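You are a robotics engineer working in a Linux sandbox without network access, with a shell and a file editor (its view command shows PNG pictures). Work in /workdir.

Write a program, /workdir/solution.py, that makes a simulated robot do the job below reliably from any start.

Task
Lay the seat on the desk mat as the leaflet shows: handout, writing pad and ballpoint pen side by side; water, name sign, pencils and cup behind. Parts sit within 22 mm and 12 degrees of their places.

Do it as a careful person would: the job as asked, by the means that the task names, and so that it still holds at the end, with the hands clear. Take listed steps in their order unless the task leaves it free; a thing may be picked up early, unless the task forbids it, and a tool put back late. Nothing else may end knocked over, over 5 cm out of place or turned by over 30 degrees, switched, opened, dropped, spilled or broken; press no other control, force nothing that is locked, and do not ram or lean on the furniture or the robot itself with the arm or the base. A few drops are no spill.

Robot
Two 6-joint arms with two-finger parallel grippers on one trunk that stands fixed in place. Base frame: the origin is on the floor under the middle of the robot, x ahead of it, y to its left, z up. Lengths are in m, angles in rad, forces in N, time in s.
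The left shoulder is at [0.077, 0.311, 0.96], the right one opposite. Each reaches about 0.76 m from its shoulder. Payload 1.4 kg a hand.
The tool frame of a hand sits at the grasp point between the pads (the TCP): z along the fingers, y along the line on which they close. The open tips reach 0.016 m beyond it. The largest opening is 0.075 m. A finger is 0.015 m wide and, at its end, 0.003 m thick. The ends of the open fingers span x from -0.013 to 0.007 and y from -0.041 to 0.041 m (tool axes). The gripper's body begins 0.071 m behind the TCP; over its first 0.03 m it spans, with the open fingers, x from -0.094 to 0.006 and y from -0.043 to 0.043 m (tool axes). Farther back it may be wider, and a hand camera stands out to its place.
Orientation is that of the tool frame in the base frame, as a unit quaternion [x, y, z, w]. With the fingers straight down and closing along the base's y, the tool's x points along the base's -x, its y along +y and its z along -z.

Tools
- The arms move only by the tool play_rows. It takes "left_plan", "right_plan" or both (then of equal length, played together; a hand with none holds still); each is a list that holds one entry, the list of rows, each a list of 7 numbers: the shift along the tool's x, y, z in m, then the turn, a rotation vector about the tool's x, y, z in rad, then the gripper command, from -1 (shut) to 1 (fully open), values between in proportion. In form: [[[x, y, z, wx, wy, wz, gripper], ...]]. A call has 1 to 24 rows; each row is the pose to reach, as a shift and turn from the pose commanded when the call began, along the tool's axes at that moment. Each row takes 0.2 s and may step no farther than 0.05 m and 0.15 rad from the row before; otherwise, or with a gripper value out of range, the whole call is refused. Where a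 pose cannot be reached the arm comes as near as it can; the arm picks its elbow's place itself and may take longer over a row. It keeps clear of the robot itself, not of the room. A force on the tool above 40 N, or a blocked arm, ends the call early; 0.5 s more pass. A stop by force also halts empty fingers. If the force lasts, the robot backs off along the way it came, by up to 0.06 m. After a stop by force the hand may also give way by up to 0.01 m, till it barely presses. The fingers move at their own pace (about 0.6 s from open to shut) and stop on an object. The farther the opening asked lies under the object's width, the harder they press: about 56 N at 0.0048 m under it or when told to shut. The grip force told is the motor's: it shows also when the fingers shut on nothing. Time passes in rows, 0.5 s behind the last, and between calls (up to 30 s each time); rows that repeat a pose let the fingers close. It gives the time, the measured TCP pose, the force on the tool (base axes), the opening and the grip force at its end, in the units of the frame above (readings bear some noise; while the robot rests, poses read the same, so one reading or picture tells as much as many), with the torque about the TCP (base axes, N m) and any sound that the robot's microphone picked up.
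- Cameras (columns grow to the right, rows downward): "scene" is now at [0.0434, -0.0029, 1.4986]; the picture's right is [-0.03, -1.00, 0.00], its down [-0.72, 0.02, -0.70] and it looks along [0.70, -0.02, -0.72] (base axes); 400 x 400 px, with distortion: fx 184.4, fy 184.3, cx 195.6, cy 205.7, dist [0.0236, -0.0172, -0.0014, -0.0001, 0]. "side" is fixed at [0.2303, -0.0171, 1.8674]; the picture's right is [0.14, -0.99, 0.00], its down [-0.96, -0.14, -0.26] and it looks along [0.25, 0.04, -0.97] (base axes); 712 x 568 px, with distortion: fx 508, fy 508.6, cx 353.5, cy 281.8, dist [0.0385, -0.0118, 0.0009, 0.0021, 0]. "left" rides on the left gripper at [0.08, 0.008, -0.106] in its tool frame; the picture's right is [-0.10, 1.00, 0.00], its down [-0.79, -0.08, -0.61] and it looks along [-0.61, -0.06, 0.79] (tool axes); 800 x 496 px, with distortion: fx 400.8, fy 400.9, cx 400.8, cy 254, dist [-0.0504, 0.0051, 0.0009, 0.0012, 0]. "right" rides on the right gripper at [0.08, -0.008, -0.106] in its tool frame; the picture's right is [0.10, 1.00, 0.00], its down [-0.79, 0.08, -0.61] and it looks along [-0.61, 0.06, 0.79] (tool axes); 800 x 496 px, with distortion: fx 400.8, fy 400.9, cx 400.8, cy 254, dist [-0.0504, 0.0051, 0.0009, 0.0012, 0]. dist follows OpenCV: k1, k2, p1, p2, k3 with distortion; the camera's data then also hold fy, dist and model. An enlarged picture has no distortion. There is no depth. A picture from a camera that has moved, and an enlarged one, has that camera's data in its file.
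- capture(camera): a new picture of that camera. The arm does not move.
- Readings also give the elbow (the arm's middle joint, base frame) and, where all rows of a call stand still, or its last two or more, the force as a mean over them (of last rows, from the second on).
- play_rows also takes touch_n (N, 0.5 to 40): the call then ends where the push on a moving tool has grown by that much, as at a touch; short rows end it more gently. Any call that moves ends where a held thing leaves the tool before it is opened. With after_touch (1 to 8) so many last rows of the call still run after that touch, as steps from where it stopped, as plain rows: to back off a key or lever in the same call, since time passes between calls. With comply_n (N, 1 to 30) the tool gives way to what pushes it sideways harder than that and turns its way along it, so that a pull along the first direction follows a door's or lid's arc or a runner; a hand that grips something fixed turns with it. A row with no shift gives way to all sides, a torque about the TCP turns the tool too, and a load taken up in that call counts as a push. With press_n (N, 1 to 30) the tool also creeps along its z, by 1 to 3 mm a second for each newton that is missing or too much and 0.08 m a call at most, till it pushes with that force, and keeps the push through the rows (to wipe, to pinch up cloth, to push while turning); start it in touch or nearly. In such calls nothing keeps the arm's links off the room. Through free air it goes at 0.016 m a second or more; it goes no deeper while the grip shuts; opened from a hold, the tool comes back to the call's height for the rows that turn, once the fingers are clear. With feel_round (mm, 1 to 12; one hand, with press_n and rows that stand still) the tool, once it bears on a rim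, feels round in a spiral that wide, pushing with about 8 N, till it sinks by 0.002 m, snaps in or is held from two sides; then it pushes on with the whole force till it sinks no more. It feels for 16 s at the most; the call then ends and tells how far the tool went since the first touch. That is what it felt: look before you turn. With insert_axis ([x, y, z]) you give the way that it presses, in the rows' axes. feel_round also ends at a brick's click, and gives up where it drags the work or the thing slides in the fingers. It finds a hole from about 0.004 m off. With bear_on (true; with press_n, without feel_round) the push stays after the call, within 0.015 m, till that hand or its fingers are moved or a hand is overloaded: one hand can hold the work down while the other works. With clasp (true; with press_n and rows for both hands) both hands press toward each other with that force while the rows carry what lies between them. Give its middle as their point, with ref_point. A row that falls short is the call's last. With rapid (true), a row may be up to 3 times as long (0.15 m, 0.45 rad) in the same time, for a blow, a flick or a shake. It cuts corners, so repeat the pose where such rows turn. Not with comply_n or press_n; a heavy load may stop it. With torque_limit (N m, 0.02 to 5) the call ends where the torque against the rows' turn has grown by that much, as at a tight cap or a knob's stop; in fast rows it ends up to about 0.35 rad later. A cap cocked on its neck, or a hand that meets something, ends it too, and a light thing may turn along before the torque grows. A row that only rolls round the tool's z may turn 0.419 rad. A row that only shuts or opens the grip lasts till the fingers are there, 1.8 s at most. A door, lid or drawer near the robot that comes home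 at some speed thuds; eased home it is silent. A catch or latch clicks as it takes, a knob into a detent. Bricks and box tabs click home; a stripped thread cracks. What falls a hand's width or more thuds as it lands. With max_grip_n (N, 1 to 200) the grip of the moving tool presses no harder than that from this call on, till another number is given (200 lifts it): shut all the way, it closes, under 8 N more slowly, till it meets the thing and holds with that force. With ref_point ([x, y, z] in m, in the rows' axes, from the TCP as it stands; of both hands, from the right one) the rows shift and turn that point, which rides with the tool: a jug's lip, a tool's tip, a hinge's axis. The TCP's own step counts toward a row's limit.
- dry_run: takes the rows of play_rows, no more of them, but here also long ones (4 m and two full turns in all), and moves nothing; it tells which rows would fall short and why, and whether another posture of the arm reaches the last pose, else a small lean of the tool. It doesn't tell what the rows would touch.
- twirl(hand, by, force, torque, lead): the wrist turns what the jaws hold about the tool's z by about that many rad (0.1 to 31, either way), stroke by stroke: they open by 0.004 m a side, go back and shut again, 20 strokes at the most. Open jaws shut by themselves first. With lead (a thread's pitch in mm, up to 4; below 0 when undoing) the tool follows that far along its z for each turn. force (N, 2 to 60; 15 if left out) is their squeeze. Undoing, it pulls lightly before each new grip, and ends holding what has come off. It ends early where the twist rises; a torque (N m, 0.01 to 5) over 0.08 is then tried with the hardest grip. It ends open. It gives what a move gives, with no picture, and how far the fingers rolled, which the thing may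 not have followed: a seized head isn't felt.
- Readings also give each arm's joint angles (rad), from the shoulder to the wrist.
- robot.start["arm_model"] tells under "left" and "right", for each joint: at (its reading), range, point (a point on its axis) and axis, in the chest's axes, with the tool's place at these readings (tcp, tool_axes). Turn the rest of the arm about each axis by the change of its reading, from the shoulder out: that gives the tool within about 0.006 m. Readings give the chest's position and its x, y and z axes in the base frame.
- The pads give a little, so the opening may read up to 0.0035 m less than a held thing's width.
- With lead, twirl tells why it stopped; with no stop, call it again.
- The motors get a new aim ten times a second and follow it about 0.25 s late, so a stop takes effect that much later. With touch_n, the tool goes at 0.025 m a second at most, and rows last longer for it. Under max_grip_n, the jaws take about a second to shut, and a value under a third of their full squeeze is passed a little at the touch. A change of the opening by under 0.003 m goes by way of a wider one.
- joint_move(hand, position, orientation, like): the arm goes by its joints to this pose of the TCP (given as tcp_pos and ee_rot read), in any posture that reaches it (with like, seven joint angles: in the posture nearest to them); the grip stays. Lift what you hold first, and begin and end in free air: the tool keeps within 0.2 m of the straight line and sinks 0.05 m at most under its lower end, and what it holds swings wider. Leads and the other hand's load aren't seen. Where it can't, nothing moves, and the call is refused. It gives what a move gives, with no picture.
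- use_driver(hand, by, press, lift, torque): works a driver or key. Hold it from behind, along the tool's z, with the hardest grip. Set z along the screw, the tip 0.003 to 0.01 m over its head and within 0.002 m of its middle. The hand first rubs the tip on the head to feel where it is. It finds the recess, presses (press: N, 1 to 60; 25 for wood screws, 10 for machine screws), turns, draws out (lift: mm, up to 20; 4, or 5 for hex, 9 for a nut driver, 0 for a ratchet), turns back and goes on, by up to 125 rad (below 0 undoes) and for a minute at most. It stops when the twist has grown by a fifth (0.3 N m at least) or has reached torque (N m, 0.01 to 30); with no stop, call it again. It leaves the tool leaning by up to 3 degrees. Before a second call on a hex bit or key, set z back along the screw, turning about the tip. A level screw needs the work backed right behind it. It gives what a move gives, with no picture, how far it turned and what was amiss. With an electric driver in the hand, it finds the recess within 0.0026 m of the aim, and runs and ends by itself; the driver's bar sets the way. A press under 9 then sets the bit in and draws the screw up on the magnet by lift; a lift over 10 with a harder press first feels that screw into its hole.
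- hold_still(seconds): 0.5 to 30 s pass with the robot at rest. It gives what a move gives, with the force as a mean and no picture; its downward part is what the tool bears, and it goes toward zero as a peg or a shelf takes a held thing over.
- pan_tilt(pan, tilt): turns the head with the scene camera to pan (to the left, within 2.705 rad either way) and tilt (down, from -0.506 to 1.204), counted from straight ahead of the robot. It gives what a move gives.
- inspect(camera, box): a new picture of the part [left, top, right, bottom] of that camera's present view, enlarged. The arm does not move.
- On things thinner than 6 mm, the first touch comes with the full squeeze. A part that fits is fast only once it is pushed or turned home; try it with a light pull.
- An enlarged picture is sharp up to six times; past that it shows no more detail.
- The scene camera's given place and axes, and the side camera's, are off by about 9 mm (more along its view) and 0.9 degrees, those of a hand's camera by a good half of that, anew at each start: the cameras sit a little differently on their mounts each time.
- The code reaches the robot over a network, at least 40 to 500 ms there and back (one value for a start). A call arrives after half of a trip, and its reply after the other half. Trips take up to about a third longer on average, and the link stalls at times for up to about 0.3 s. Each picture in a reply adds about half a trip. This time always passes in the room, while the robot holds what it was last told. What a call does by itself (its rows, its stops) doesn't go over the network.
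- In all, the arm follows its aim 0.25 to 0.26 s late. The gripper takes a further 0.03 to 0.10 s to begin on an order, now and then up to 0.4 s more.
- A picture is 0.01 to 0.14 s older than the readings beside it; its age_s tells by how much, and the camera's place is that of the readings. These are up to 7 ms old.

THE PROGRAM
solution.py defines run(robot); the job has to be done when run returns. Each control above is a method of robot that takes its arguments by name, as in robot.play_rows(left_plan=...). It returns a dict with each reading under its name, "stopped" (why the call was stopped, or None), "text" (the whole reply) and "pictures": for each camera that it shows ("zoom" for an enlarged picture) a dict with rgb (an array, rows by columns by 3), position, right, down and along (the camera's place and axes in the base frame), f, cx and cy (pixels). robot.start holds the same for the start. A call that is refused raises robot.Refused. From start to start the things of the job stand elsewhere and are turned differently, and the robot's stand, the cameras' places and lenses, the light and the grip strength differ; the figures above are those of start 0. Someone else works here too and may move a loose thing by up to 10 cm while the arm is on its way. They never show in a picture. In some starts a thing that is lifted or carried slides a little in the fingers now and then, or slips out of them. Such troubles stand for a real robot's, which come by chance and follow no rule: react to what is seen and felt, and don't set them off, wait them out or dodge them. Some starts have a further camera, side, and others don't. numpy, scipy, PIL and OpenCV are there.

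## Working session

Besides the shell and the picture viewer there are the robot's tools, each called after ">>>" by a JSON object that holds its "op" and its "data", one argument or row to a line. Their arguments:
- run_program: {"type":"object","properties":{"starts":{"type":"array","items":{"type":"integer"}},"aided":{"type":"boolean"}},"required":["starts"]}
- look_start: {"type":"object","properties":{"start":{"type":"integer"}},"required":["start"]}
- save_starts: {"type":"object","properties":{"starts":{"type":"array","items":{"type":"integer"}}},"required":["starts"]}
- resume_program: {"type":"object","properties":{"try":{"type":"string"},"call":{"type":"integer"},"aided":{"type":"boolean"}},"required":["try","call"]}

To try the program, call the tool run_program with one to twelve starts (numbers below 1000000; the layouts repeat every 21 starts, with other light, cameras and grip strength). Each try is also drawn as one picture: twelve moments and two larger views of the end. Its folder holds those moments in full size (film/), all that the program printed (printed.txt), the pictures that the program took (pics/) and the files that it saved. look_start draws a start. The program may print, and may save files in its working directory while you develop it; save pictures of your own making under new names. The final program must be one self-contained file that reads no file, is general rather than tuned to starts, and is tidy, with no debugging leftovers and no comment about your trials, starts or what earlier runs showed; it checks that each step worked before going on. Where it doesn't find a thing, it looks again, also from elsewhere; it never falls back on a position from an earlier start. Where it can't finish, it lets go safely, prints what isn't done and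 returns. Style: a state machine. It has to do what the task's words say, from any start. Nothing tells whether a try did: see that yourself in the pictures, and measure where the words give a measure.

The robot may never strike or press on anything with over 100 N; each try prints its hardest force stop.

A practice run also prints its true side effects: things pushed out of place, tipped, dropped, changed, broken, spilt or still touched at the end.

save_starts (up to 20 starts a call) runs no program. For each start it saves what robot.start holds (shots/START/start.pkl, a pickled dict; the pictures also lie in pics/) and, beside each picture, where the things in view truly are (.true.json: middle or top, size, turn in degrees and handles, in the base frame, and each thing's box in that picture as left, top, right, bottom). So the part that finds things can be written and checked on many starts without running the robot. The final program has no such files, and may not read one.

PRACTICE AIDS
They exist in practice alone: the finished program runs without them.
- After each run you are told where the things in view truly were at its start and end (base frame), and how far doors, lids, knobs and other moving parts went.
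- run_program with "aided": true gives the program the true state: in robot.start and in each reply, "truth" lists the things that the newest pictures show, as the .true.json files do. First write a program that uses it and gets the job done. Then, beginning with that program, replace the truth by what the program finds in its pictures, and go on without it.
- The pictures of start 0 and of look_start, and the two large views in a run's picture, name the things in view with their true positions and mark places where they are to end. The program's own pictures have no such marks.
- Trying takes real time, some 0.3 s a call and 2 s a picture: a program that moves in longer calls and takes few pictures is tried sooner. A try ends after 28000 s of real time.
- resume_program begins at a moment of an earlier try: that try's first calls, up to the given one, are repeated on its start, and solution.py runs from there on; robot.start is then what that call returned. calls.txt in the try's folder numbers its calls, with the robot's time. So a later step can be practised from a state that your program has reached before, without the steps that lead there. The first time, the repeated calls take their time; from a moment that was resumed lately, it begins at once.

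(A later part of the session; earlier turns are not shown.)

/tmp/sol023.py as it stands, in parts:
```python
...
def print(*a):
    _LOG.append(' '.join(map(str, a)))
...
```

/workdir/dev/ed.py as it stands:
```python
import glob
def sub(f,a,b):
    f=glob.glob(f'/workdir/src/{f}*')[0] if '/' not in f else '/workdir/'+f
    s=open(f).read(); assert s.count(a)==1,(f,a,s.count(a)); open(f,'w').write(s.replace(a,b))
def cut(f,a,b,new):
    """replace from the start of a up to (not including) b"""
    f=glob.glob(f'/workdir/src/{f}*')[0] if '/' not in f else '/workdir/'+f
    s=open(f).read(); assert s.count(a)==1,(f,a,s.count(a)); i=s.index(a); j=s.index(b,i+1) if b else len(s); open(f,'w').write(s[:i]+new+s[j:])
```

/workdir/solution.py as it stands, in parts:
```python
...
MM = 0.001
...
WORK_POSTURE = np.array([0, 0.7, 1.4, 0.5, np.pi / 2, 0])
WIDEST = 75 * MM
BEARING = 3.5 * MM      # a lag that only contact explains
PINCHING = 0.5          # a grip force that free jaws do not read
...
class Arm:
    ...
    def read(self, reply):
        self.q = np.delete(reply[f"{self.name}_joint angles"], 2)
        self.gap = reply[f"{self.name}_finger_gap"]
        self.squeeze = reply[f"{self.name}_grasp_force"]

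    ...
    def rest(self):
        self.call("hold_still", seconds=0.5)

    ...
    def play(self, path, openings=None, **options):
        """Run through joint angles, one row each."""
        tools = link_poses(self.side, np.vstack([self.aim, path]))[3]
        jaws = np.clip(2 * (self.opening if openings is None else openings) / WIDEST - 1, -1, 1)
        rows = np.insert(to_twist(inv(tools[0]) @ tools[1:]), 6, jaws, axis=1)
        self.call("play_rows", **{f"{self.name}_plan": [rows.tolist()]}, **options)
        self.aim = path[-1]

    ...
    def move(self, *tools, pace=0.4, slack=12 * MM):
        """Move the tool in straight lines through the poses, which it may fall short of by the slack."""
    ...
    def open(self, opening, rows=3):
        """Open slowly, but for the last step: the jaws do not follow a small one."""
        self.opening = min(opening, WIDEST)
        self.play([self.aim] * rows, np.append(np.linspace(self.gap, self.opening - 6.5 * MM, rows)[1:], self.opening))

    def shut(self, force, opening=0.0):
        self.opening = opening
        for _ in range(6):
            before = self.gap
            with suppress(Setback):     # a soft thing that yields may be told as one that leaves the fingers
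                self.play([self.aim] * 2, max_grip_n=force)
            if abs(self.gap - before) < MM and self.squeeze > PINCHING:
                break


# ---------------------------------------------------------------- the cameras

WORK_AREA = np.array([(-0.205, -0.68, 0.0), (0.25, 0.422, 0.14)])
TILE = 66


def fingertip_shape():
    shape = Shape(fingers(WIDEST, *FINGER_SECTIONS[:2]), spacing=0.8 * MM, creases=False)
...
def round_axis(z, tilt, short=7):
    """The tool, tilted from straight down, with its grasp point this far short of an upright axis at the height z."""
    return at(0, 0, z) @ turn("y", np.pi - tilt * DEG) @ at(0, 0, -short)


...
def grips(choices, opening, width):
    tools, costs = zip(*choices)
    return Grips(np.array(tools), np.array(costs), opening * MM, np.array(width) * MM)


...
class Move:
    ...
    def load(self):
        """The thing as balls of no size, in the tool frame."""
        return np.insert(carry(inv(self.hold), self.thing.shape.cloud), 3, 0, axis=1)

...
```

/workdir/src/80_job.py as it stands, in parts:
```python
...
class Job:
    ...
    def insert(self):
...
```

```bash
cd /workdir && cat src/60_things.py
```

```text
# ---------------------------------------------------------------- the things of the job

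UPRIGHT, LYING, FLAT = np.eye(4), turn("y", 90 * DEG), turn("x", 90 * DEG)
HALF_TURNS, ANY_TURN = np.array([0, np.pi]), np.arange(0, 360, 15) * DEG
MAT_TOP = 3
FLOOR_TOP = 10.5 * MM                           # the mat, the supports' bases and flat sheets are lower than this
GLIMPSED, FOUND, SURE = 0.42, 0.56, 0.68        # qualities of a fit
BERTH_BONUS = 0.13                              # from one side, a standing pencil looks much like a lying one


def at(x, y, z=MAT_TOP, yaw=0):
    return pose(np.array([x, y, z]) * MM) @ turn("z", yaw * DEG)


def grip(x, low, heading, tilt):
    """The tool, tilted from straight down toward the heading, with its tips at x and their lowest corner at low."""
    tool = turn("z", heading * DEG) @ turn("y", np.pi - tilt * DEG)
    pads = carry(tool, 8 * MM * UP)
    return pose((x * MM - pads[0], -pads[1], low * MM - carry(tool, FINGERTIPS)[:, 2].min())) @ tool


def round_axis(z, tilt, short=7):
    """The tool, tilted from straight down, with its grasp point this far short of an upright axis at the height z."""
    return at(0, 0, z) @ turn("y", np.pi - tilt * DEG) @ at(0, 0, -short)


@dataclass(eq=False)
class Grips:
    """Ways to hold a thing: tool poses in its frame, their costs, the opening to come with and the width to meet."""
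    tools: np.ndarray
    costs: np.ndarray
    opening: float
    width: tuple

    @property
    def is_thin(self):
        return self.width[1] < 10 * MM

    def distrust(self, hold):
        """Make the grips dearer that are tilted much like this one."""
        self.costs += 1.5 * (np.abs(np.arccos(self.tools[:, 2, 2] * 0.999) - np.arccos(hold[2, 2] * 0.999)) < 12 * DEG)


def grips(choices, opening, width):
    tools, costs = zip(*choices)
    return Grips(np.array(tools), np.array(costs), opening * MM, np.array(width) * MM)


@dataclass(eq=False)
class Berth:
    """A slot, hole or rest on a host, and the play (a twist) that a thing has in it."""
    host: "Thing"
    local: np.ndarray
    play: tuple
    depth: float

    @property
    def pose(self):
        return self.host.pose @ self.local


@dataclass(eq=False)
class Thing:
    name: str
    shape: Shape
    place: np.ndarray = None        # where it belongs on the mat ...
    seats: tuple = ()               # ... or the berths that it belongs in
    stock: tuple = ()
    grips: tuple = ()
    squeeze: float = 25.0
    least_gap: float = 0.0          # how far the jaws may shut on it
    attitudes: tuple = (UPRIGHT,)
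    spins: np.ndarray = (0.0,)      # turns about its own z that leave it the same
    yaws: np.ndarray = tuple(ANY_TURN)
    pose: np.ndarray = None
    berth: Berth = None
    attempts: int = 0
    set_down: bool = False
    face_down: bool = False

    @property
    def middle(self):
        return carry(self.pose, self.shape.middle)

    @property
    def is_sheet(self):
        return self.shape in (HANDOUT, PAD)

    @property
    def final_pose(self):
        return self.seats[0].host.place @ self.seats[0].local if self.seats else self.place

    @property
    def is_round(self):
        return len(self.spins) > 2

    def is_within(self, shift, angle):
        """Whether the thing is no farther than this from its place on the mat, and turned by no more."""
        if self.is_round or self.attitudes[0] is LYING:
            turned_by = np.arccos(np.clip(self.pose[:3, 2] @ self.place[:3, 2], -1, 1))
        else:
            turned_by = apart(self.pose, self.place @ turn("z", np.array(self.spins)))[1].min()
        return turned_by < angle and norm((self.middle - carry(self.place, self.shape.middle))[:2]) < shift

    def top(self, T):
        return carry(T, self.shape.corners)[:, 2].max()

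    def solids(self, T=None):
        T = self.pose if T is None else T
        return [] if T is None else [solid.at(T) for solid in self.shape.solids]

    def gap_to(self, solids):
        return clearance(carry(self.pose, self.shape.edge), 0, solids)

    def way_home(self):
        """The room that it takes now and in the end; a fallen sheet also slides over all between."""
        ends = self.solids() + self.solids(self.final_pose)
        return [Solid(np.vstack([solid.corners for solid in ends]))] if self.is_sheet and not self.berth else ends

    def standing(self, attitude):
        """The attitude, with the thing's middle over the origin and its underside at height zero."""
        middle = carry(attitude, self.shape.middle) * (attitude is not UPRIGHT)
        return pose((-middle[0], -middle[1], -carry(attitude, self.shape.corners)[:, 2].min())) @ attitude


def things_of_the_job():
    """The two supports, and the parts in the leaflet's order."""
    tilts, all_round, fine = range(-20, 61, 5), np.r_[-70:-20:10, 30:156:5], np.arange(0, 360, 5) * DEG
    board = Thing("serving board", BOARD, yaws=np.arange(-30, 31, 5) * DEG)
    sorter = Thing("paper sorter", SORTER, yaws=board.yaws)

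    def sheet(name, shape, y):
        half = shape.middle[2] / MM
        slot = Berth(sorter, at(0, SORTER_SLOTS[name], 82) @ inv(FLAT) @ pose(-shape.middle),
                     (0.03, 0, 0.005, 0.08, 0, 0), 0.04)
        edge = [(at(x, -63, half) @ FLAT @ turn("y", np.pi - tilt * DEG), abs(x) / 60 + abs(tilt) / 60)
                for x in range(-80, 21, 20) for tilt in range(-20, 51, 10)]
        return Thing(name, shape, at(-40, y), stock=(slot,), grips=(grips(edge, 26, (1, 8)),), squeeze=35.0,
                     yaws=np.arange(-80, 81, 10) * DEG, attitudes=(UPRIGHT, turn("x", -20 * DEG)))

    def rod(stations, low, leans, cost):
        return [(inv(LYING) @ grip(z, low, heading, tilt), cost(z, heading, tilt))
                for z in stations for heading, tilt in leans]

    both_ways = list(itertools.product((0, 180), range(-20, 56, 5)))
    pen = Thing("pen", PEN, at(-40, -175, MAT_TOP + 5.8) @ LYING @ pose(-PEN.middle), attitudes=(LYING,), yaws=fine,
                stock=(Berth(board, at(80, 41, 19.5) @ LYING @ pose(-PEN.middle), (0, 0.005, 0.012, 0.05, 0, 0), 0.01),),
                grips=(grips(rod((45, 55, 65, 75), -4.5, both_ways, lambda z, _, tilt: abs(z - 68) / 40 + abs(tilt) / 60),
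                             26, (7, 13)),), squeeze=15.0)
    foot = Thing("sign foot", FOOT, at(120, 55, yaw=90), spins=HALF_TURNS, yaws=ANY_TURN[:12],
                 grips=(grips([(grip(x, 5, 0, tilt), abs(x) / 60 + abs(tilt) / 100)
                               for x in range(-45, 46, 15) for tilt in tilts], 54, (31, 38)),))
    plate = Thing("name plate", PLATE, spins=HALF_TURNS, attitudes=(FLAT,), squeeze=35.0,
                  seats=(Berth(foot, at(0, 0, 8), (0.03, 0.002, 0, 0.15, 0, 0), 0.014),),
                  stock=(Berth(sorter, at(0, SORTER_SLOTS["plate"], 8), (0.03, 0.004, 0, 0.12, 0, 0), 0.035),),
                  grips=(grips([(grip(x, 54, 0, tilt), abs(x) / 80 + abs(tilt) / 100)
                                for x in range(-66, 67, 22) for tilt in range(-30, 71, 10)], 26, (0.8, 5)),))
    bottle = Thing("bottle", BOTTLE, at(120, 177), spins=ANY_TURN, attitudes=(UPRIGHT, LYING), squeeze=30.0,
                   grips=(grips([(grip(0, 118 + tilt / 30, 0, tilt), abs(tilt - 30) / 100) for tilt in range(0, 91, 10)], 56, (26, 33)),
                          grips([(round_axis(z, tilt, 0), 0.3 + (z < 50) + (tilt < 50))
                                 for z in (35, 62, 86) for tilt in all_round], 72, (44, 53))))
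    block = Thing("pencil block", BLOCK, at(120, -70, yaw=90), spins=HALF_TURNS, yaws=ANY_TURN[:12],
                  grips=tuple(grips([(grip(0, low, heading, tilt), abs(tilt) / 100 + (low - 10) / 15 + heading / 300)
                                     for low in (10, 18) for tilt in tilts], width + 19, (width - 5, width + 2))
                              for heading, width in ((0, 30), (90, 56))))
    lean = (0, 0, 0, 0.14, 0.14, 0)
    stand = tuple(Berth(sorter, at(x, y, 8), lean, 0.035) for x, y in SORTER_HOLES)
    holes = tuple(Berth(block, at(x, 0, 6), lean, 0.028) for x in (-14, 14))
    shaft = grips([(round_axis(z, tilt), abs(z - 80) / 60 + abs(tilt - 55) / 60)
                   for z in (65, 80, 95, 110) for tilt in range(20, 81, 5)], 22, (3.5, 9))
    fallen = grips(rod((75, 95, 115), -2.5, both_ways, lambda z, _, tilt: 1 + abs(z - 80) / 60), 22, (3.5, 9))
    pencils = [Thing(name, PENCIL, seats=holes, stock=stand, grips=(shaft, fallen), spins=ANY_TURN, attitudes=(LYING,),
                     yaws=fine, squeeze=40.0) for name in ("first pencil", "second pencil")]
    flats = [*itertools.product((-150, -120, -30, 0, 30, 120, 150, 180), tilts), *itertools.product((-60, 60), tilts[8:])]
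    holder = Thing("cup holder", HOLDER, at(117, -150, yaw=-90), squeeze=15.0,
                   grips=(grips([(grip(0, max(21, 15 + tilt / 5), heading, tilt), (abs(heading) in (60, 120)) + abs(tilt) / 100)
                                 for heading, tilt in flats], 75, (60, 69)),))
    cup = Thing("cup", CUP, seats=(Berth(holder, at(0, 0, 3), (0.005, 0.005, 0.005, 0, 0, 0), 0.034),),
                spins=ANY_TURN, squeeze=4.5, least_gap=59.5 * MM, attitudes=(UPRIGHT, turn("y", 82 * DEG)),
                grips=(grips([(grip(tilt / 15, low, 0, tilt), abs(tilt - 20) / 100 + (low - 54) / 14)
                              for low in (54, 61) for tilt in range(0, 76, 5)]
                             + [(round_axis(56, tilt), 2) for tilt in all_round], 75, (55, 71)),))
    return [board, sorter], [sheet("handout", HANDOUT, 112), sheet("pad", PAD, -62), pen, foot, plate, bottle, block,
                             *pencils, holder, cup]


class World:
    """Where everything is, as last seen."""

    def __init__(self):
        self.supports, self.parts = things_of_the_job()
        self.things = self.supports + self.parts
        self.bare_spots = np.zeros((0, 3))

    def solids(self, *without):
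        """The bulk of all other things; one that has not been seen may still be in its stock."""
        solids = []
        for thing in (thing for thing in self.things if thing not in without):
            presumed = [berth.pose for berth in thing.stock if berth.host.pose is not None and len(thing.stock) == 1]
            solids += [solid for T in (presumed if thing.pose is None else [thing.pose]) for solid in thing.solids(T)]
        return solids

    def riders(self, host):
        return [part for part in self.parts if part.berth and part.berth.host is host]

    def vacant(self, berths, thing):
        taken = [other.berth for other in self.parts if other is not thing]
        return [berth for berth in berths if berth.host.pose is not None and berth not in taken]

    def floors(self, without=None):
        """The flat solids that things may stand on."""
        large = [thing for thing in self.things if thing.shape.radius > 0.1 and thing is not without]
        return MAT.solids + [solid for thing in large for solid in thing.solids()[:1] if solid.high[2] < FLOOR_TOP]

    def heights(self, points, without=None):
        height = np.zeros(points.shape[:-1])
        for floor in self.floors(without):
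            inside = floor.distance(points * [1, 1, 0] + floor.corners.mean(0) * UP) < 0
            height[inside] = np.maximum(height[inside], floor.high[2])
        return height

    def rested(self, thing, T):
        """The pose in which the thing comes to rest from T: in the nearest attitude, and tilted if it is on an edge."""
        attitude = min(thing.attitudes, key=lambda R: abs(R[2, 2] - T[2, 2]))
        axis = int(abs(attitude[2, 0]) > 0.5) * 2
        level = turn("z", yaw_of(T, axis) - yaw_of(attitude, axis)) @ thing.standing(attitude)
        centre = (carry(T, thing.shape.middle) - carry(level, thing.shape.middle)) * [1, 1, 0]
        if thing in self.supports:
            return pose(centre) @ level
        if thing.is_sheet:
            return pose(centre + MAT_TOP * MM * UP) @ level
        under = carry(level, thing.shape.edge)
        under = under[under[:, 2] < MM]
        slopes = grid(*[np.linspace(-0.2, 0.2, 41)] * 2)
        needed = (self.heights(under + centre) - slopes @ under[:, :2].T).max(1)
        best = np.argmin(needed + 0.003 * norm(slopes))
        return from_twist([*centre[:2], needed[best], slopes[best, 1], -slopes[best, 0], 0]) @ level

    def fit(self, thing, view, T, berth):
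        """Fit the thing near T, either in a berth or resting freely."""
        shape, views, others = thing.shape, [view], self.solids(thing)
        others += [solid for part in self.parts if part.pose is None for slot in part.stock if slot.host is thing
                   for solid in part.solids(T @ slot.local)]
        if berth:
            play = np.array(berth.play)
            return fit_shape(shape, T, views, others, T, play, play + np.repeat([0.3 * MM, 0.003], 3))
        is_round = thing.is_round and abs(T[2, 2]) > 0.7
        reach = 0.008 + (0.2 if thing in self.supports else 0.08) * shape.radius
        search = np.array([reach, reach, 0, 0, 0, 0 if is_round else min(1.5 * reach / shape.radius, 0.5)])
        sigma = np.array([0.01, 0.01, 0.1 * MM, 0.3 * MM / shape.radius, 0.3 * MM / shape.radius, search[5] + 1e-4])
        if thing.is_sheet:
            sigma[2:5] = MM, 0.01, 0.01
        for scale in (1, 0.3):
            T = self.rested(thing, turned_to_handle(T, view, others) if shape is HOLDER and scale < 1 else T)
            frame = pose(T[:3, 3] if T[2, 2] > 0.7 else carry(T, shape.middle))
            fit = fit_shape(shape, T, views, others, frame, scale * search, sigma)
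            T = fit.pose
        if thing.is_sheet and fit.edges < 0.92:
            propped = fit_freely(shape, T, view, others)
            return propped if propped.edges > max(fit.edges + 0.04, 0.85) else fit
        if T[2, 2] > 0.7 and shape.radius < 0.1 and fit.edges < 0.92 and not (thing.set_down or shape is HOLDER):
            tipping = np.array([0.004, 0.004, 0, 0.15, min(0.15, 0.008 / shape.corners[:, 0].max()), 0])
            tipped = fit_shape(shape, T, views, others, T @ pose(1.6 * shape.middle * UP), tipping, sigma + tipping)
            if tipped.quality > fit.quality + 0.04:
                return tipped
        return fit

    def is_mirage(self, thing, T):
        """Whether what would be the thing at T is part of something else, or of the room beside the table."""
        spots = carry(T, thing.shape.spot)[::3, None]
        is_another = np.mean(clearance(spots, 0, self.solids(thing, *self.supports)) < 2 * MM) > 0.65
        middle = carry(T, thing.shape.middle)
        return is_another or middle[0] < WORK_AREA[0, 0] or middle[1] > WORK_AREA[1, 1]

    def is_blank(self, sheet, view):
        """Whether the head of a sheet shows no print, as when it lies face down."""
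        head = carry(sheet.pose, grid(np.linspace(0.02, 0.1, 30), np.linspace(-0.05, 0.05, 30), [5 * MM]))
        green = view.sample(view.project(head))[view.sees(head, self.solids(sheet)), 1]
        return len(green) > 0.8 * len(head) and np.ptp(np.nanpercentile(green, [3, 97])) < 0.4

    def find(self, thing, view, area=WORK_AREA):
        """Look for the thing where it was, in its berths, and then all over the area. Tell how well it was seen."""
        def best_of(guesses):
            fits = [(self.fit(thing, view, T, berth), berth) for T, berth in guesses]
            fits = [(fit.quality + BERTH_BONUS * bool(berth), fit.pose, berth) for fit, berth in fits
                    if not self.is_mirage(thing, fit.pose)]
            return max(fits, key=lambda found: found[0], default=(0, None, None))

        def anywhere():
            alike = self.solids(thing, *[other for other in self.things if other.shape.key != thing.shape.key])
            alike += [skin.at(other.pose) for other in self.parts if other is not thing and other.pose is not None
                      for skin in other.shape.skins if skin.colour == "wine"]
            for attitude in thing.attitudes:
                yaws = np.array(thing.yaws[:1] if thing.is_round and attitude is UPRIGHT else thing.yaws)
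                start = raised(thing.standing(attitude), 2 * MM)
                yield from ((T, None) for T in likely_poses(thing.shape, start, yaws, view, alike, area))

        berths = [(berth.pose, berth) for berth in self.vacant(thing.seats + thing.stock, thing)]
        last = [] if thing.pose is None else [(thing.pose, thing.berth)]
        quality = 0
        for guesses in (last, berths, anywhere()) if thing.berth else (last + berths, anywhere()):
            found = best_of(guesses)
            if found[0] > quality + 0.05:
                quality, T, berth = found
            if quality > SURE + 0.15 * (thing.is_sheet and not thing.berth):
                break
        if quality > FOUND:
            thing.pose, thing.berth = self.rested(thing, T) if thing.is_sheet and thing.top(T) < 20 * MM else T, berth
            thing.face_down = thing.is_sheet and not berth and self.is_blank(thing, view)
        return quality

    def survey(self, view, held=()):
        """Bring all things but those held up to date from the view, and return those that it does not show."""
        spots = grid(np.arange(-0.14, 0.04, 0.03), np.arange(-0.6, -0.24, 0.03), [0])
        colours = view.sample(view.project(spots[:, None] + grid(*[np.linspace(-0.035, 0.035, 8)] * 2, [0])))
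        self.bare_spots = spots[np.ptp(colours, axis=1).max(1) < 0.45]
        hosts_first = sorted(self.things, key=lambda thing: (thing in self.parts, bool(thing.seats), -thing.shape.radius))
        unsure = [thing for thing in hosts_first if thing not in held and self.find(thing, view) < 0.75]
        return [thing for thing in unsure if self.find(thing, view) <= FOUND]
```

```bash
cd /workdir && sed -n 215,470p src/80_job.py
```

```text
                arm.open(WIDEST, rows=5)
                fingertips = self.eyes.capture(arm.name)
        if not calibration.is_sound():
            raise Setback(f"the {arm.name} hand's pictures of the mat do not agree")
        self.calibrated.append(arm)
        return State.WITHDRAW

    def look(self):
        self.unseen = self.world.survey(self.eyes.scene_view(), [move.thing for move in self.held])
        return State.REDIRECT if self.held else State.CHOOSE

    def search(self):
        """Look for the wanted things with the hands' cameras: where they were, then all over the table."""
        for thing in self.wanted:
            thing.attempts += 1
        for point in [thing.middle for thing in self.wanted if thing.pose is not None] + list(SEARCH_POINTS):
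            arm = min(self.arms, key=lambda arm: norm(arm.foot[:3, 3] - point))
            postures, eyes = self.planner.viewpoints(arm, point, (0.25, 0.4), 0.17, 15 * DEG)
            if len(postures):
                self.travel(self.other(arm), REST)
                arm.opening = 0.0
                self.travel(arm, postures[np.argmax(unit(eyes[:12] - point)[:, 2])])
                view = self.eyes.hand_view(arm)
                self.unseen = [thing for thing in self.unseen if self.world.find(thing, view) <= FOUND]
            if not set(self.wanted) & set(self.unseen):
                break
        for thing in set(self.wanted) & set(self.unseen):
            thing.attempts += MOST_ATTEMPTS // 2
        for arm in self.arms:
            self.travel(arm, REST)
        return State.CHOOSE

    def choose(self):
        to_do = self.to_do()
        if not to_do or self.setbacks >= MOST_SETBACKS:
            return State.DONE
        self.wanted = [thing for thing in self.unseen if thing is to_do[0] or (thing.pose is None and not thing.attempts)]
        if self.wanted:
            return State.SEARCH
        self.step = self.planner.next_step(to_do)
        if not self.step or self.step.thing.attempts > MOST_ATTEMPTS:
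            to_do[0].attempts += MOST_ATTEMPTS // 2
            return State.LOOK
        self.step.thing.attempts += 1
        return State.PUSH if isinstance(self.step, Push) else State.PICK

    def pick(self):
        move = self.step
        arm, thing = move.arm, move.thing
        arm.opening = move.grips.opening
        tool = thing.pose @ move.hold
        shift = self.approach(arm, thing, hovering(tool))
        if move.grips.is_thin:      # the picture tells well only where it is between the jaws
            shift = shift @ tool[:3, 1] * tool[:3, 1]
        tool = pose(shift) @ tool
        is_there = arm.reaches(hovering(tool, 0.04), hovering(tool, 0.018)) and arm.reaches(tool)
        self.held.append(move)
        if is_there:
            arm.shut(thing.squeeze, thing.least_gap)
        if not move.is_gripped():
            self.let_go(move, move.grips.opening)
            move.grips.distrust(move.hold)
            raise Setback(f"the fingers missed the {thing.name}")
        for giver in self.held[:-1]:
            self.let_go(giver)
            self.travel(giver.arm, REST)
        thing.berth = None
        arm.move(raised(tool, move.start.lift), pace=0.25)
        return State.CARRY

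    def carry(self):
        move = self.step
        arm, thing = move.arm, move.thing
        lift = 0 if move.end.kind is Kind.AIR else move.end.lift
        self.travel(arm, arm.solve(raised(move.end.pose @ move.hold, lift)))
        if not arm.is_holding:
            raise Setback(f"the {thing.name} has left the fingers")
        if move.end.berth:
            return State.INSERT
        if thing.is_sheet or thing.shape is PLATE:
            view = self.eyes.scene_view(carry(arm.tool @ inv(move.hold), thing.shape.cloud))
        else:
            view = self.eyes.hand_view(arm)
        self.fit_held(move, [view], SLIDE, (2 * MM, 0.3 * MM, 2 * MM, 0.005, 0.05, 0.005))
        if move.end.kind is Kind.AIR:
            return State.HAND_OVER
        return State.LAY if thing.is_sheet else State.SET_DOWN

    def set_down(self):
        move = self.step
        tool = move.end.pose @ move.hold
        move.arm.move(raised(tool, 10 * MM))
        move.arm.move(raised(tool, -0.5 * MM), pace=0.08)
        self.leave(move, self.world.rested(move.thing, move.end.pose))
        self.let_go(move)
        return State.WITHDRAW

    def lay(self):
        move = self.step
        arm, tool = move.arm, move.end.pose @ move.hold
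        arm.move(raised(tool, 8 * MM))
        arm.move(raised(tool, -MM), pace=0.1)
        arm.open(WIDEST, rows=8)
        self.held.remove(move)
        self.leave(move, tipped_up(move.end.pose, -LAY_ANGLE))
        for T in shedding(move.end.pose, tool):
            arm.move(T, pace=0.2)
        arm.move(raised(arm.tool, 0.04))
        return State.WITHDRAW

    def insert(self):
        move = self.step
        move.arm.move(move.over_mouth(12 * MM), pace=0.2)
        posts = [] if move.thing.shape is PLATE else self.planner.watching_posts(self.other(move.arm), move.thing, move.end.berth)
        for axis in (1, 0, 1, 0, 1):
            is_in = self.line_up(move, posts) < 4 * MM and self.enter(move, move.end.berth.pose[:3, axis])
            if is_in and (move.thing.shape is not PENCIL or self.stands_in_berth(move, posts)):
                self.leave(move, move.end.pose)
                self.let_go(move)
                return State.WITHDRAW
            move.arm.move(move.over_mouth(7 * MM + max(move.arm.lag, 0)), pace=0.1)
        raise Setback(f"the {move.thing.name} does not go into the {move.end.berth.host.name}")

    def hand_over(self):
        giver = self.step
        self.step = self.planner.plan(giver.thing, [], keep_clear=giver.keep_clear, hands=[(self.other(giver.arm), giver.grips)])
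        if not self.step:
            raise Setback(f"the other hand cannot take the {giver.thing.name}")
        return State.PICK

    def push(self):
        push = self.step
        arm, thing = push.arm, push.thing
        arm.opening = push.opening
        shift = self.approach(arm, thing, raised(push.start, 0.04))
        tips = carry(push.start, FINGERTIPS)
        height = np.min(tips[:, 2] - self.world.heights(tips))
        must_feel = thing.is_sheet and height < 12 * MM
        if must_feel:
            shift = (arm.feel_floor(raised(push.start, -height)) - MM) * UP
        start, end = pose(shift) @ np.array([push.start, push.end])
        if shift[2] > 12 * MM or not arm.reaches(raised(start, 0 if must_feel else 0.03), start):
            raise Setback(f"the fingers came down on something beside the {thing.name}")
        arm.move(end, pace=0.08)
        shift = (end - start)[:3, 3]
        back = pose(-8 * MM * unit(shift))
        arm.move(back @ end, hovering(back @ end), pace=0.25)
        for part in (thing, *self.world.riders(thing)):
            part.pose = pose(0.4 * shift) @ part.pose
        return State.WITHDRAW

    def withdraw(self):
        for arm in self.free_arms():
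            self.travel(arm, REST)
        return State.LOOK if len(self.calibrated) == len(self.arms) else State.CALIBRATE

    def recover(self):
        """Find out what is still held, and lift the hands clear of whatever may have fallen."""
        for arm in self.arms:
            arm.rest()
        for move in self.held:
            move.thing.pose, move.thing.berth = self.world.rested(move.thing, move.arm.tool @ inv(move.hold)), None
        self.held = [move for move in self.held if move.arm.is_holding]
        for giver in self.held[:-1]:
            self.let_go(giver)
        for arm in self.arms:
            if arm.tool[2, 3] < 0.16:
                arm.move(raised(arm.tool, 0.05), pace=0.25, slack=0.05)
            arm.anchor()
        for move in self.held:
            move.thing.pose = move.arm.tool @ inv(move.hold)
        return State.WITHDRAW

    def redirect(self):
        """Choose anew where the held thing goes: aside, if its host has been moved."""
        move = self.held[0]
        thing = move.thing
        thing.attempts += 1
        astray = [seat.host for seat in thing.seats if not seat.host.is_within(*(ROUGHLY if thing.shape is PLATE else WELL))]
        keep_clear = [*move.keep_clear, *(solid for host in astray for solid in host.solids(host.place))]
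        as_held = replace(move.grips, tools=move.hold[None], costs=np.zeros(1))
        self.step = self.planner.plan(thing, [], keep_clear=keep_clear, hands=[(move.arm, as_held)], in_hand=True)
        if not self.step or thing.attempts > MOST_ATTEMPTS or self.setbacks >= MOST_SETBACKS:
            return State.LET_DOWN
        self.held = [self.step]
        return State.CARRY

    def let_down(self):
        """Lower a thing that cannot be taken anywhere till it nearly touches, and let go of it."""
        move = self.held[0]
        arm, thing, drops = move.arm, move.thing, np.arange(0, 0.3, 3 * MM)
        balls = np.vstack([hand_balls(move.release), move.load])
        gaps = clearance(carry(raised(arm.tool, -drops), balls[:, :3]), balls[:, 3], self.planner.obstacles(arm, thing))
        arm.move(raised(arm.tool, -drops[np.argmax(gaps < 3 * MM)]), pace=0.2, slack=0.1)
        thing.pose, thing.set_down = self.world.rested(thing, arm.tool @ inv(move.hold)), False
        self.let_go(move)
        return State.WITHDRAW


def run(robot):
    Job(robot).run()
```

```bash
cd /workdir && cat dev/cupx.py; ls runs | tail -14; cat runs/045*/printed.txt | head -60; cat dev/g8.py
```

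```text
"""cupx.py 'list of (openings mm, max_grip_n, dz)' cycles [hand] -> test solution.py"""
import sys
open('/workdir/solution.py','w').write(f'''import numpy as np
def run(robot):
  h={sys.argv[3] if len(sys.argv)>3 else "right"!r}; s=1
  for c in range({sys.argv[2]}):
    o=''
    for gaps,n,dz in {sys.argv[1]}:
        if dz: s=-s
        r=robot.play_rows(**{{h+'_plan':[[[0,0,s*dz*(i+1)/len(gaps),0,0,0,float(2*g/75-1)] for i,g in enumerate(gaps)]]}},max_grip_n=n)
        o+=f"{{r[h+'_finger_gap']*1e3:.1f}}/{{r[h+'_grasp_force']}}{{'!' if r['stopped'] else ''}} "
    print(o,r[h+'_tcp_pos'][2])
    for k in range(2): robot.play_rows(**{{h+'_plan':[[[0]*6+[1]]*2]}})
''')
036_start261
036_start262
036_start263
036_start264
036_start265
037_start256
038_start256
039_start256
040_start256
041_start256
042_start256
043_start256
044_start256
045_start256
66.0/1.1 66.0/0.6 62.5/1.8! 62.5/1.6 | 62.5/1.9 62.5/1.7 62.5/1.8 62.5/2.0 
68.6/0.0 62.8/0.9 62.8/1.2 | 62.8/1.2 62.8/1.4 62.8/1.0 62.8/1.2 
65.8/0.1 65.8/0.0 62.7/0.0 62.7/0.0 62.7/0.0 62.7/0.1 62.7/0.1 62.7/0.1 | 62.7/0.1 62.7/0.1 62.7/0.0 62.7/0.1 
65.9/0.0 65.9/0.0 62.8/0.0 62.8/0.0 62.8/0.0 62.8/0.0 62.8/0.1 62.8/0.0 | 62.8/0.1 62.8/0.0 62.8/0.1 62.8/0.0 
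65.9/0.0 65.9/0.0 63.0/0.0 63.0/0.0 63.0/0.0 63.0/0.2 63.0/0.2 63.0/0.1 | 63.0/0.1 63.0/0.2 63.0/0.0 63.0/0.1 
65.9/0.1 65.9/0.0 62.6/0.0 62.6/0.0 62.6/0.0 62.6/0.0 62.6/0.0 62.6/0.0 | 62.6/0.1 62.6/0.1 62.6/0.1 62.6/0.1 
65.7/0.0 65.7/0.0 62.8/0.0 62.8/0.0 62.8/0.1 62.8/0.0 62.8/0.0 62.8/0.2 | 62.8/0.1 62.8/0.1 62.8/0.1 62.8/0.0 
65.6/0.0 65.6/0.0 62.7/0.1 62.7/0.0 62.7/0.1 62.7/0.0 62.7/0.0 62.7/0.0 | 62.7/0.1 62.7/0.0 62.7/0.1 62.7/0.1 
65.9/0.1 65.9/0.1 62.8/0.0 62.8/0.0 62.8/0.0 62.8/0.0 62.8/0.0 62.8/0.1 | 62.8/0.1 62.8/0.0 62.8/0.1 62.8/0.0 
66.1/0.0 66.1/0.0 62.9/0.0 62.9/0.1 62.9/0.1 62.9/0.0 62.9/0.1 62.9/0.0 | 62.9/0.1 62.9/0.1 62.9/0.0 62.9/0.0 
import glob,pickle,sys
for d in sorted(glob.glob('runs/'+sys.argv[1]+'*')):
    R=pickle.load(open(d+'/record.pkl','rb')); o=''
    for i,(n,k,r) in enumerate(R):
        if 3<k.get('max_grip_n',0)<12:
            h='left' if 'left_plan' in k else 'right'; f=lambda r:f"{r[h+'_finger_gap']*1e3:.1f}/{r[h+'_grasp_force']} "
            o+=f(r)
            if 'max_grip_n' not in R[i+1][1]: o+='> '+f(R[i+1][2])+f(R[i+2][2])+f(R[i+3][2])+'| '
    print(d[14:],o)
```

```bash
cd /workdir && for p in 032 034 035; do python dev/g8.py $p; done; cat runs/044*/printed.txt; cat runs/043*/printed.txt; grep -n "^CUP" -A6 src/20_shapes.py; sed -n 45,75p src/70_planner.py
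```

```text
191 62.1/2.7 60.0/3.5 60.0/4.1 > 60.0/3.7 60.0/3.4 60.0/3.6 | 
192 62.0/2.3 62.7/0.1 62.1/1.9 > 62.2/2.0 62.2/2.5 62.2/2.0 | 
193 61.4/2.7 62.2/0.0 60.0/3.4 60.0/3.3 > 60.0/3.7 62.5/0.1 59.2/0.1 | 59.7/3.4 59.7/3.5 > 59.7/3.6 59.7/3.0 59.7/3.7 | 
194 59.8/3.4 59.6/2.9 > 60.1/2.9 59.9/2.8 59.9/3.2 | 
195 61.1/9.2 59.5/1.8 59.5/1.4 > 59.5/2.2 59.5/1.8 59.5/1.9 | 61.4/2.0 59.7/2.0 59.7/2.1 > 59.7/1.6 59.7/1.8 59.7/2.0 | 
196 63.5/9.9 60.2/2.9 60.2/2.9 > 60.2/3.4 60.2/3.7 60.2/3.1 | 
197 62.8/3.2 59.5/4.4 59.8/2.7 > 59.8/3.6 59.8/2.8 59.8/3.4 | 
198 60.3/3.7 59.8/3.5 > 59.7/3.0 59.7/2.7 59.7/3.4 | 
199 63.6/3.9 59.8/2.7 59.8/3.1 > 59.8/3.5 59.8/3.3 59.8/3.6 | 
200 61.3/2.8 62.2/0.1 59.9/3.4 59.9/3.4 > 59.9/3.3 59.9/3.7 59.9/3.4 | 
201 58.8/6.8 60.7/6.3 60.0/2.9 > 60.0/3.8 60.0/3.6 60.0/3.2 | 
202 61.3/2.3 62.2/0.0 59.7/2.8 59.7/3.2 > 59.7/3.0 59.7/3.8 59.7/3.4 | 
230 60.4/2.8 60.2/2.9 > 60.2/2.9 60.2/3.0 60.2/3.2 | 
231 62.9/7.6 62.7/0.0 60.3/3.9 60.3/3.0 > 60.3/3.3 60.3/3.7 60.3/3.0 | 
232 62.6/2.7 59.5/3.9 59.5/3.7 > 59.5/3.8 59.5/4.3 59.5/3.8 | 
233 61.6/2.7 70.5/0.1 61.4/2.8 60.1/4.0 59.7/3.6 > 59.7/3.7 59.7/2.7 59.7/2.4 | 
234 61.7/2.7 62.3/0.0 59.9/2.9 59.9/2.9 > 59.9/3.6 59.9/3.1 59.9/3.7 | 
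235 62.7/2.2 62.0/0.6 > 59.7/3.8 59.7/4.1 59.7/3.6 | 
236 62.3/2.7 62.5/13.1 > 59.8/3.1 59.6/2.9 59.6/3.7 | 
237 60.0/3.2 59.7/1.3 > 59.6/1.8 59.6/1.4 59.6/1.5 | 61.6/9.7 59.5/3.2 59.5/3.1 > 59.5/2.9 59.5/3.2 59.5/2.9 | 
238 63.0/2.8 59.6/1.3 59.4/1.8 > 59.4/2.0 59.4/2.4 59.4/2.0 | 
239 61.9/2.3 61.1/4.6 > 60.1/3.1 60.2/3.3 60.2/2.9 | 
240 61.6/3.0 62.2/0.1 61.5/12.4 > 59.8/3.4 59.8/3.0 59.8/2.7 | 
241 61.9/2.3 62.8/0.0 59.9/3.0 59.9/3.3 > 59.9/3.4 60.0/3.3 60.0/2.8 | 
242 59.2/5.4 60.8/5.5 60.6/2.7 > 60.6/2.7 60.6/2.9 60.6/2.7 | 
243 62.8/1.6 62.2/17.4 > 59.9/4.1 59.8/3.1 59.8/3.8 | 
244 62.1/3.0 59.9/2.8 59.8/2.6 > 59.8/1.9 59.8/1.6 59.8/1.9 | 
245 60.5/2.3 61.7/0.0 59.3/2.8 59.3/3.1 > 59.3/3.5 59.3/3.0 59.3/2.9 | 62.3/1.6 59.4/3.4 59.4/4.3 > 59.4/3.6 59.4/3.4 59.4/4.1 | 
246 61.9/7.3 60.0/3.0 59.9/3.1 > 59.9/2.6 59.9/2.9 59.9/2.9 | 
247 61.5/2.1 62.4/0.4 59.5/2.5 59.5/2.7 > 59.5/3.1 59.5/2.8 59.5/3.1 | 
248 60.0/2.7 64.7/3.4 63.1/0.0 59.5/3.8 59.5/3.4 > 59.5/2.8 59.5/3.1 59.5/2.7 | 
249 60.9/3.3 60.1/3.2 > 60.1/3.6 60.1/3.5 60.1/3.3 | 
250 59.9/3.3 59.9/3.2 > 59.9/2.9 59.9/2.9 59.9/2.5 | 60.0/6.2 59.6/3.8 > 59.6/3.6 59.6/3.8 59.6/3.3 | 
251 59.8/7.2 63.0/0.2 60.1/3.5 59.8/3.3 > 59.8/3.1 59.8/2.9 59.8/2.9 | 
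252 60.5/8.8 59.6/4.1 > 59.6/3.3 59.6/3.4 59.6/3.7 | 
253 61.2/2.4 60.2/2.0 63.2/15.0 57.4/4.0 59.4/1.7 59.4/2.3 > 59.4/1.9 59.4/2.0 59.4/2.0 | 
68.9/0.1 66.1/0.7 66.1/1.0 62.4/2.0! 62.4/1.8 62.4/1.8  0.8425
69.1/0.0 66.0/0.6 66.0/0.4 62.5/2.3! 62.5/2.3 62.5/2.2  0.8426
69.0/0.0 65.6/0.0 65.5/0.8 66.2/0.0! 60.6/3.5 62.5/1.7  0.8429
68.8/0.1 65.8/0.7! 65.8/0.7 66.0/0.2! 61.5/2.2! 62.9/2.0  0.8432
68.9/0.0 66.1/1.0 66.1/0.5 62.2/1.6! 62.2/1.7 62.2/2.2  0.8441
69.2/0.0 65.9/0.0! 66.0/1.1 62.6/1.5! 62.6/1.5 62.6/2.0  0.8442
69.0/0.0 66.3/1.2 66.4/0.7 62.5/1.0! 62.5/1.6 62.5/2.0  0.8445
68.6/0.1 65.6/0.4! 65.9/0.6 65.8/0.0! 62.9/1.8! 62.9/2.0  0.8461
68.7/0.0 66.3/0.8 66.3/0.3 62.1/1.9! 62.1/1.7 62.1/1.6  0.8464
68.8/0.1 66.0/0.0 64.0/3.8 60.1/2.9 62.7/1.8 62.7/1.8  0.8451
69.1/0.1 66.2/0.0 65.3/0.7 62.7/2.1! 62.7/1.8 62.7/1.8  0.8459
68.6/0.0 66.1/0.1! 66.1/0.0 62.7/2.6! 62.4/1.8 62.4/1.5  0.8462
62.5:60.3/6.4@47.3 62.5:62.5/1.1@48.9 62.5:62.5/1.5@49.9 59.4:62.9/0.0@51.0! 59.4:59.7/0.0@52.1! 59.4:59.3/1.6@53.1 75.0:74.9/0.1@54.6 62.5:62.2/0.4@55.8 62.5:62.2/0.6@56.8 62.5:62.2/0.7@57.8 59.4:59.4/1.1@59.2! 59.4:59.4/1.3@60.2 59.4:59.4/1.1@61.2 75.0:74.8/0.0@62.7 62.5:62.2/0.6@63.9 62.5:62.2/0.7@64.9 62.5:62.2/0.5@65.9 59.4:59.3/0.9@67.3! 59.4:59.3/0.5@68.3 59.4:59.3/1.5@69.3 75.0:75.0/0.1@70.7 62.5:62.1/0.3@72.0 62.5:62.1/0.8@73.0 62.5:62.1/0.4@74.0 59.4:59.4/1.0@75.4! 59.4:59.4/1.2@76.4 59.4:59.4/1.3@77.4 75.0:75.2/0.1@78.8 
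102:CUP = Shape([turned([(23.4, 0), (29.4, 42.5)], "white"), turned([(29.4, 42.5), (32.4, 64)], "red"),
103-             turned([(32.4, 64), (33.9, 74.5)], "white")], [turned([(24, 0), (34.4, 76)])], key="red")
    end: Stop
    blockers: list
    keep_clear: tuple = ()

    @property
    def release(self):
        return min(self.grips.width[1] + 7 * MM, WIDEST)

    @property
    def load(self):
        """The thing as balls of no size, in the tool frame."""
        return np.insert(carry(inv(self.hold), self.thing.shape.cloud), 3, 0, axis=1)

    def is_gripped(self):
        return self.grips.width[0] < self.arm.gap < self.grips.width[1] and self.arm.is_holding

    def over_mouth(self, height):
        """The tool's pose when the thing's lower end is this high over the mouth of the berth that it is to go into."""
        return self.end.pose @ pose((self.end.berth.depth + height) * UP) @ self.hold

    def room_needed(self):
        return (self.thing.solids(self.end.pose) + self.thing.solids(self.thing.final_pose)
                + hand_room(self.start.pose @ self.hold, self.end.pose @ self.hold))


@dataclass(eq=False)
class Push:
    """One arm shifts a thing with its fingertips; start and end are poses of the tool."""
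    thing: Thing
    arm: Arm
    opening: float
```

```bash
cd /workdir && python - <<'E'
import sys; sys.path.insert(0,'dev')
from ed import *
sub('40','''                self.play([self.aim] * 2, max_grip_n=force)
            if abs(self.gap - before) < MM and self.squeeze > PINCHING:
                break''','''                self.play([self.aim] * 2, max_grip_n=force)
                if abs(self.gap - before) < MM and (opening or self.squeeze > PINCHING):
                    break

    def shut_softly(self, force, width):
        """Shut through this range of widths till the jaws press with the force, in steps too short to overshoot."""
        for opening in np.arange(width[1] - 2 * MM, width[0], -LEAST_JAW_STEP):
            self.shut(NO_GRIP_LIMIT, opening)
            first_reading = self.squeeze
            self.rest()
            if (first_reading + self.squeeze) / 2 > force:
                break''')
sub('40','''WIDEST = 75 * MM
''','''WIDEST, LEAST_JAW_STEP, NO_GRIP_LIMIT = 75 * MM, 3.2 * MM, 200
''')
sub('60','''    least_gap: float = 0.0          # how far the jaws may shut on it
''','''    is_soft: bool = False
''')
sub('60','squeeze=4.5, least_gap=59.5 * MM,','squeeze=1.3, is_soft=True,')
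sub('60','round_axis(56, tilt)','round_axis(60, tilt)')
sub('80','''        if is_there:
            arm.shut(thing.squeeze, thing.least_gap)
''','''        if is_there and thing.is_soft:
            arm.shut_softly(thing.squeeze, move.grips.width)
        elif is_there:
            arm.shut(thing.squeeze)
''')
E
cat > dev/g8.py <<'E'
import glob,pickle,sys
for d in sorted(glob.glob('runs/'+sys.argv[1]+'*')):
    R=pickle.load(open(d+'/record.pkl','rb')); o=''
    idx=[i for i,(n,k,r) in enumerate(R) if k.get('max_grip_n',0)==200]
    for j,i in enumerate(idx):
        n,k,r=R[i]
        h='left' if 'left_plan' in k else 'right'; f=lambda r:f"{r[h+'_finger_gap']*1e3:.1f}/{r[h+'_grasp_force']}{'!' if r['stopped'] else ''} "
        if r[h+'_finger_gap']<.068: o+=f(r)
        if j+1==len(idx) or idx[j+1]>i+3:
            F=[]
            for m in R[i+1:]:
                if m[2][h+'_finger_gap']>.07: break
                F.append(m[2][h+'_grasp_force'])
            o+=f'> n{len(F)} {min(F)}..{max(F)} | '
    print(d[14:],o)
E
sh dev/build.sh; python -c "import ast;ast.parse(open('solution.py').read())"; sed -n 1,215p src/80_job.py
```

```text
# ---------------------------------------------------------------- the job

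HEAD_POSES = [(0.0, 1.05), (0.12, 0.95), (-0.12, 1.15)]
SEARCH_POINTS = grid([-0.08, 0.12], [-0.55, -0.3, 0.0, 0.3], [0.0])
MOST_ATTEMPTS, MOST_SETBACKS = 9, 25
SLIDE = np.array([0.012, 0, 0.012, 0, 0.2, 0])      # how far a thing may have slid in the fingers
GIVE = np.repeat([2 * MM, 0.02], 3)                 # how far a held thing may be from where the arm's readings put it


class State(Enum):
    SET_UP = auto()
    CALIBRATE = auto()
    LOOK = auto()
    SEARCH = auto()
    CHOOSE = auto()
    PICK = auto()
    CARRY = auto()
    SET_DOWN = auto()
    LAY = auto()
    INSERT = auto()
    HAND_OVER = auto()
    PUSH = auto()
    WITHDRAW = auto()
    RECOVER = auto()
    REDIRECT = auto()
    LET_DOWN = auto()
    DONE = auto()


def tour(postures, start, count):
    """So many postures that differ as much as can be, each followed by the nearest."""
    chosen = [0][:len(postures)]
    while 0 < len(chosen) < count:
        chosen.append(norm(postures[:, None] - postures[chosen]).min(1).argmax())
    while chosen:
        start = postures[chosen.pop(np.abs(postures[chosen] - start).max(1).argmin())]
        yield start


class Job:
    """The state machine: each state is a method that returns the next one."""

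    def __init__(self, robot):
        self.arms = [Arm(robot, name) for name in ("left", "right")]
        self.eyes, self.world = Eyes(robot, self.arms), World()
        self.planner = self.step = None
        self.setbacks = 0
        self.doubted = False    # the last approach was broken off, so the next one rests on a second look
        self.unseen, self.wanted, self.held, self.calibrated = [], [], [], []

    def run(self):
        state = State.SET_UP
        while state is not State.DONE:
            try:
                state = getattr(self, state.name.lower())()
            except (Setback, ValueError, IndexError) as setback:    # the latter two: nothing to fit or to choose from
                print(f"{state.name}: {setback}")
                self.setbacks += 1
                state = State.RECOVER if self.planner and self.setbacks < MOST_SETBACKS + 4 else State.DONE
        undone = [part.name for part in self.world.parts if part.face_down or not self.is_laid(part)]
        print(f"Not done: {', '.join(undone)}." if undone else "The seat is laid.")

    # ---- what the states share

    def is_laid(self, part, limits=WELL):
        if part.pose is None or part in self.unseen or any(move.thing is part for move in self.held):
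            return False
        return part.berth in part.seats if part.seats else part.berth is None and part.is_within(*limits)

    def is_ready(self, part):
        """Whether the job can go on past this part. The foot may stand roughly until the plate is in it."""
        if part.shape is FOOT and part.set_down:
            return self.is_laid(part, SQUARELY if self.world.riders(part) else ROUGHLY)
        return self.is_laid(part, WELL if part.set_down or part.is_sheet else SQUARELY)

    def to_do(self):
        parts = []
        for part in self.world.parts:
            has_host = all(seat.host in parts or self.is_ready(seat.host) for seat in part.seats)
            if has_host and part.attempts < MOST_ATTEMPTS and not self.is_ready(part):
                parts.append(part)
        return parts

    def other(self, arm):
        return self.arms[arm is self.arms[0]]

    def free_arms(self):
        return [arm for arm in self.arms if all(move.arm is not arm for move in self.held)]

    def travel(self, arm, goal):
        """Take the arm, with what it holds, to these joint angles."""
        balls, carried = hand_balls(max(arm.opening, arm.gap)), []
        for move in (move for move in self.held if move.arm is arm):
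            carried.append(move.thing)
            balls = np.vstack([balls, move.load])
        if np.abs(goal - arm.aim).max() > 0.02:
            search = RouteSearch(arm, goal, balls, self.planner.obstacles(arm, *carried), bool(carried), self.planner.random)
            arm.follow(search.best(), 0.7 if carried else 1)
        if not carried:
            arm.settle()

    def sight(self, thing, view):
        """Fit the thing in a view whose camera may be some millimetres off: across its view, or failing that along it too."""
        frame, sigma = pose(thing.middle, view.camera[:3, :3]), np.repeat([0.4 * MM, 0.006], 3)
        across, along = (fit_shape(thing.shape, thing.pose, [view], self.world.solids(thing), frame,
                                   (0.014, 0.014, depth, 0, 0, 0), sigma) for depth in (0, 0.016))
        return along if across.edges <= 0.6 and along.edges > 0.72 else across

    def approach(self, arm, thing, hover):
        """Go near the thing, see that it is still there, and return by how much the hand finds it shifted."""
        self.travel(arm, arm.solve(hover))
        fit = self.sight(thing, self.eyes.hand_view(arm))
        shift = carry(fit.pose, thing.shape.middle) - thing.middle
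        is_there = fit.edges > 0.6 and fit.colour > 0.3
        self.doubted = not (is_there or self.doubted or thing.berth or fit.seen < 0.15)
        if self.doubted:
            raise Setback(f"the {thing.name} is no longer where it was")
        return shift * is_there

    def fit_held(self, move, views, search, sigma):
        """Find the held thing in the views, and from that how it sits in the fingers. Tell how well it was seen."""
        thing, tool = move.thing, move.arm.tool
        thing.pose = tool @ inv(move.hold)
        others = self.world.solids(thing, move.end.berth and move.end.berth.host)
        best = fit_in_hand(thing.shape, thing.pose, views, others, tool, search, sigma)
        if best.quality > GLIMPSED:
            turned_by = apart(thing.pose, best.pose)[1]
            thing.pose, move.hold = best.pose, inv(best.pose) @ tool
            if turned_by > 11 * DEG:
                raise Setback(f"the {thing.name} has turned in the fingers")
        return best.quality

    def views_of_berth(self, move, posts):
        """Views of the held thing and its host from all sides, with the cameras fixed on the host."""
        watcher, host = self.other(move.arm), move.end.berth.host
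        move.thing.pose = move.arm.tool @ inv(move.hold)
        views = [self.eyes.hand_view(move.arm), self.eyes.scene_view(carry(move.end.pose, move.thing.shape.cloud))]
        posts.sort(key=lambda q: norm(q - watcher.q))
        for q in posts:
            watcher.opening = 0.0
            self.travel(watcher, q)
            views.append(self.eyes.hand_view(watcher, carry(move.end.pose, (move.end.berth.depth + 0.012) * UP)))
        fits = [self.sight(host, view) for view in views]
        for view, fit in zip(views, fits):
            view.camera = host.pose @ inv(fit.pose) @ view.camera
        views = [view for view, fit in zip(views, fits) if fit.quality > GLIMPSED and fit.seen > 0.25]
        if not views:
            raise Setback(f"the {host.name} is no longer where it was")
        return views

    def line_up(self, move, posts):
        """See the held thing over its berth, and return by how much it was misjudged."""
        if move.grips.is_thin:
            move.arm.settle()
        expected = move.arm.tool @ inv(move.hold)
        quality = self.fit_held(move, self.views_of_berth(move, posts), SLIDE + [0, 4 * MM, 0, 0, 0, 0], GIVE)
        if quality < FOUND and move.thing.shape is PENCIL:
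            raise Setback(f"the {move.thing.name} is not to be seen over the {move.end.berth.host.name}")
        return apart(expected, move.thing.pose)[0]

    def stands_in_berth(self, move, posts):
        """A pencil that has missed its hole may give way in the fingers, which feels as if it went in."""
        views = self.views_of_berth(move, posts)
        fit = fit_shape(PENCIL, move.end.pose, views, self.world.solids(move.thing), move.end.pose, (0, 0, 0, 0.1, 0.1, 0), GIVE / 2)
        return fit.edges > 0.7 and fit.quality > GLIMPSED

    def enter(self, move, across):
        """Feel the held thing into the berth's mouth, also a little to either side, and tell whether it went in."""
        arm = move.arm
        for aside in pose(np.outer([0, 2 * MM, -2 * MM], across)):
            arm.move(aside @ move.over_mouth(3 * MM), pace=0.1)
            if arm.lag > 1.5 * BEARING:
                break
            arm.move(aside @ move.over_mouth(-8.5 * MM), pace=0.04)
            if arm.lag < BEARING:
                arm.move(aside @ move.over_mouth(2.5 * MM - move.end.berth.depth), pace=0.06)
                if arm.lag < 1.5 * BEARING:
                    return True
            arm.move(aside @ move.over_mouth(5 * MM), pace=0.1)
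        return False

    def let_go(self, move, opening=0):
        move.arm.open(max(move.release, move.arm.gap + 5 * MM, opening))
        self.held.remove(move)
        move.arm.move(hovering(move.arm.tool), slack=0.03)

    def leave(self, move, T):
        """Note that the thing is left at this pose."""
        move.thing.pose, move.thing.berth, move.thing.set_down = T, move.end.berth, move.end.kind is Kind.PLACE

    # ---- the states

    def set_up(self):
        for arm in self.arms:
            arm.follow([REST])
            arm.anchor()
        if not any(self.eyes.find_mat(pan, tilt) for pan, tilt in HEAD_POSES):
            raise Setback("the desk mat is not in sight")
        self.planner = Planner(self.world, self.arms, self.eyes.stand)
        self.unseen = self.world.survey(self.eyes.scene_view())
        return State.CALIBRATE

    def calibrate(self):
        arm = self.arms[len(self.calibrated)]
        calibration = self.eyes.calibrations[arm]
        arm.open(WIDEST)
        fingertips = self.eyes.capture(arm.name)
        postures, _ = self.planner.viewpoints(arm, np.zeros(3), (0.3, 0.48), 0.19, 10 * DEG)
        for q in tour(postures, arm.q, 9):
            arm.opening = 0.0
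            self.travel(arm, q)
            arm.rest()
            calibration.sight_mat(self.eyes.capture(arm.name), self.world.solids())
            if calibration.sightings and not calibration.sight_fingertips(fingertips):
                arm.open(WIDEST, rows=5)
```

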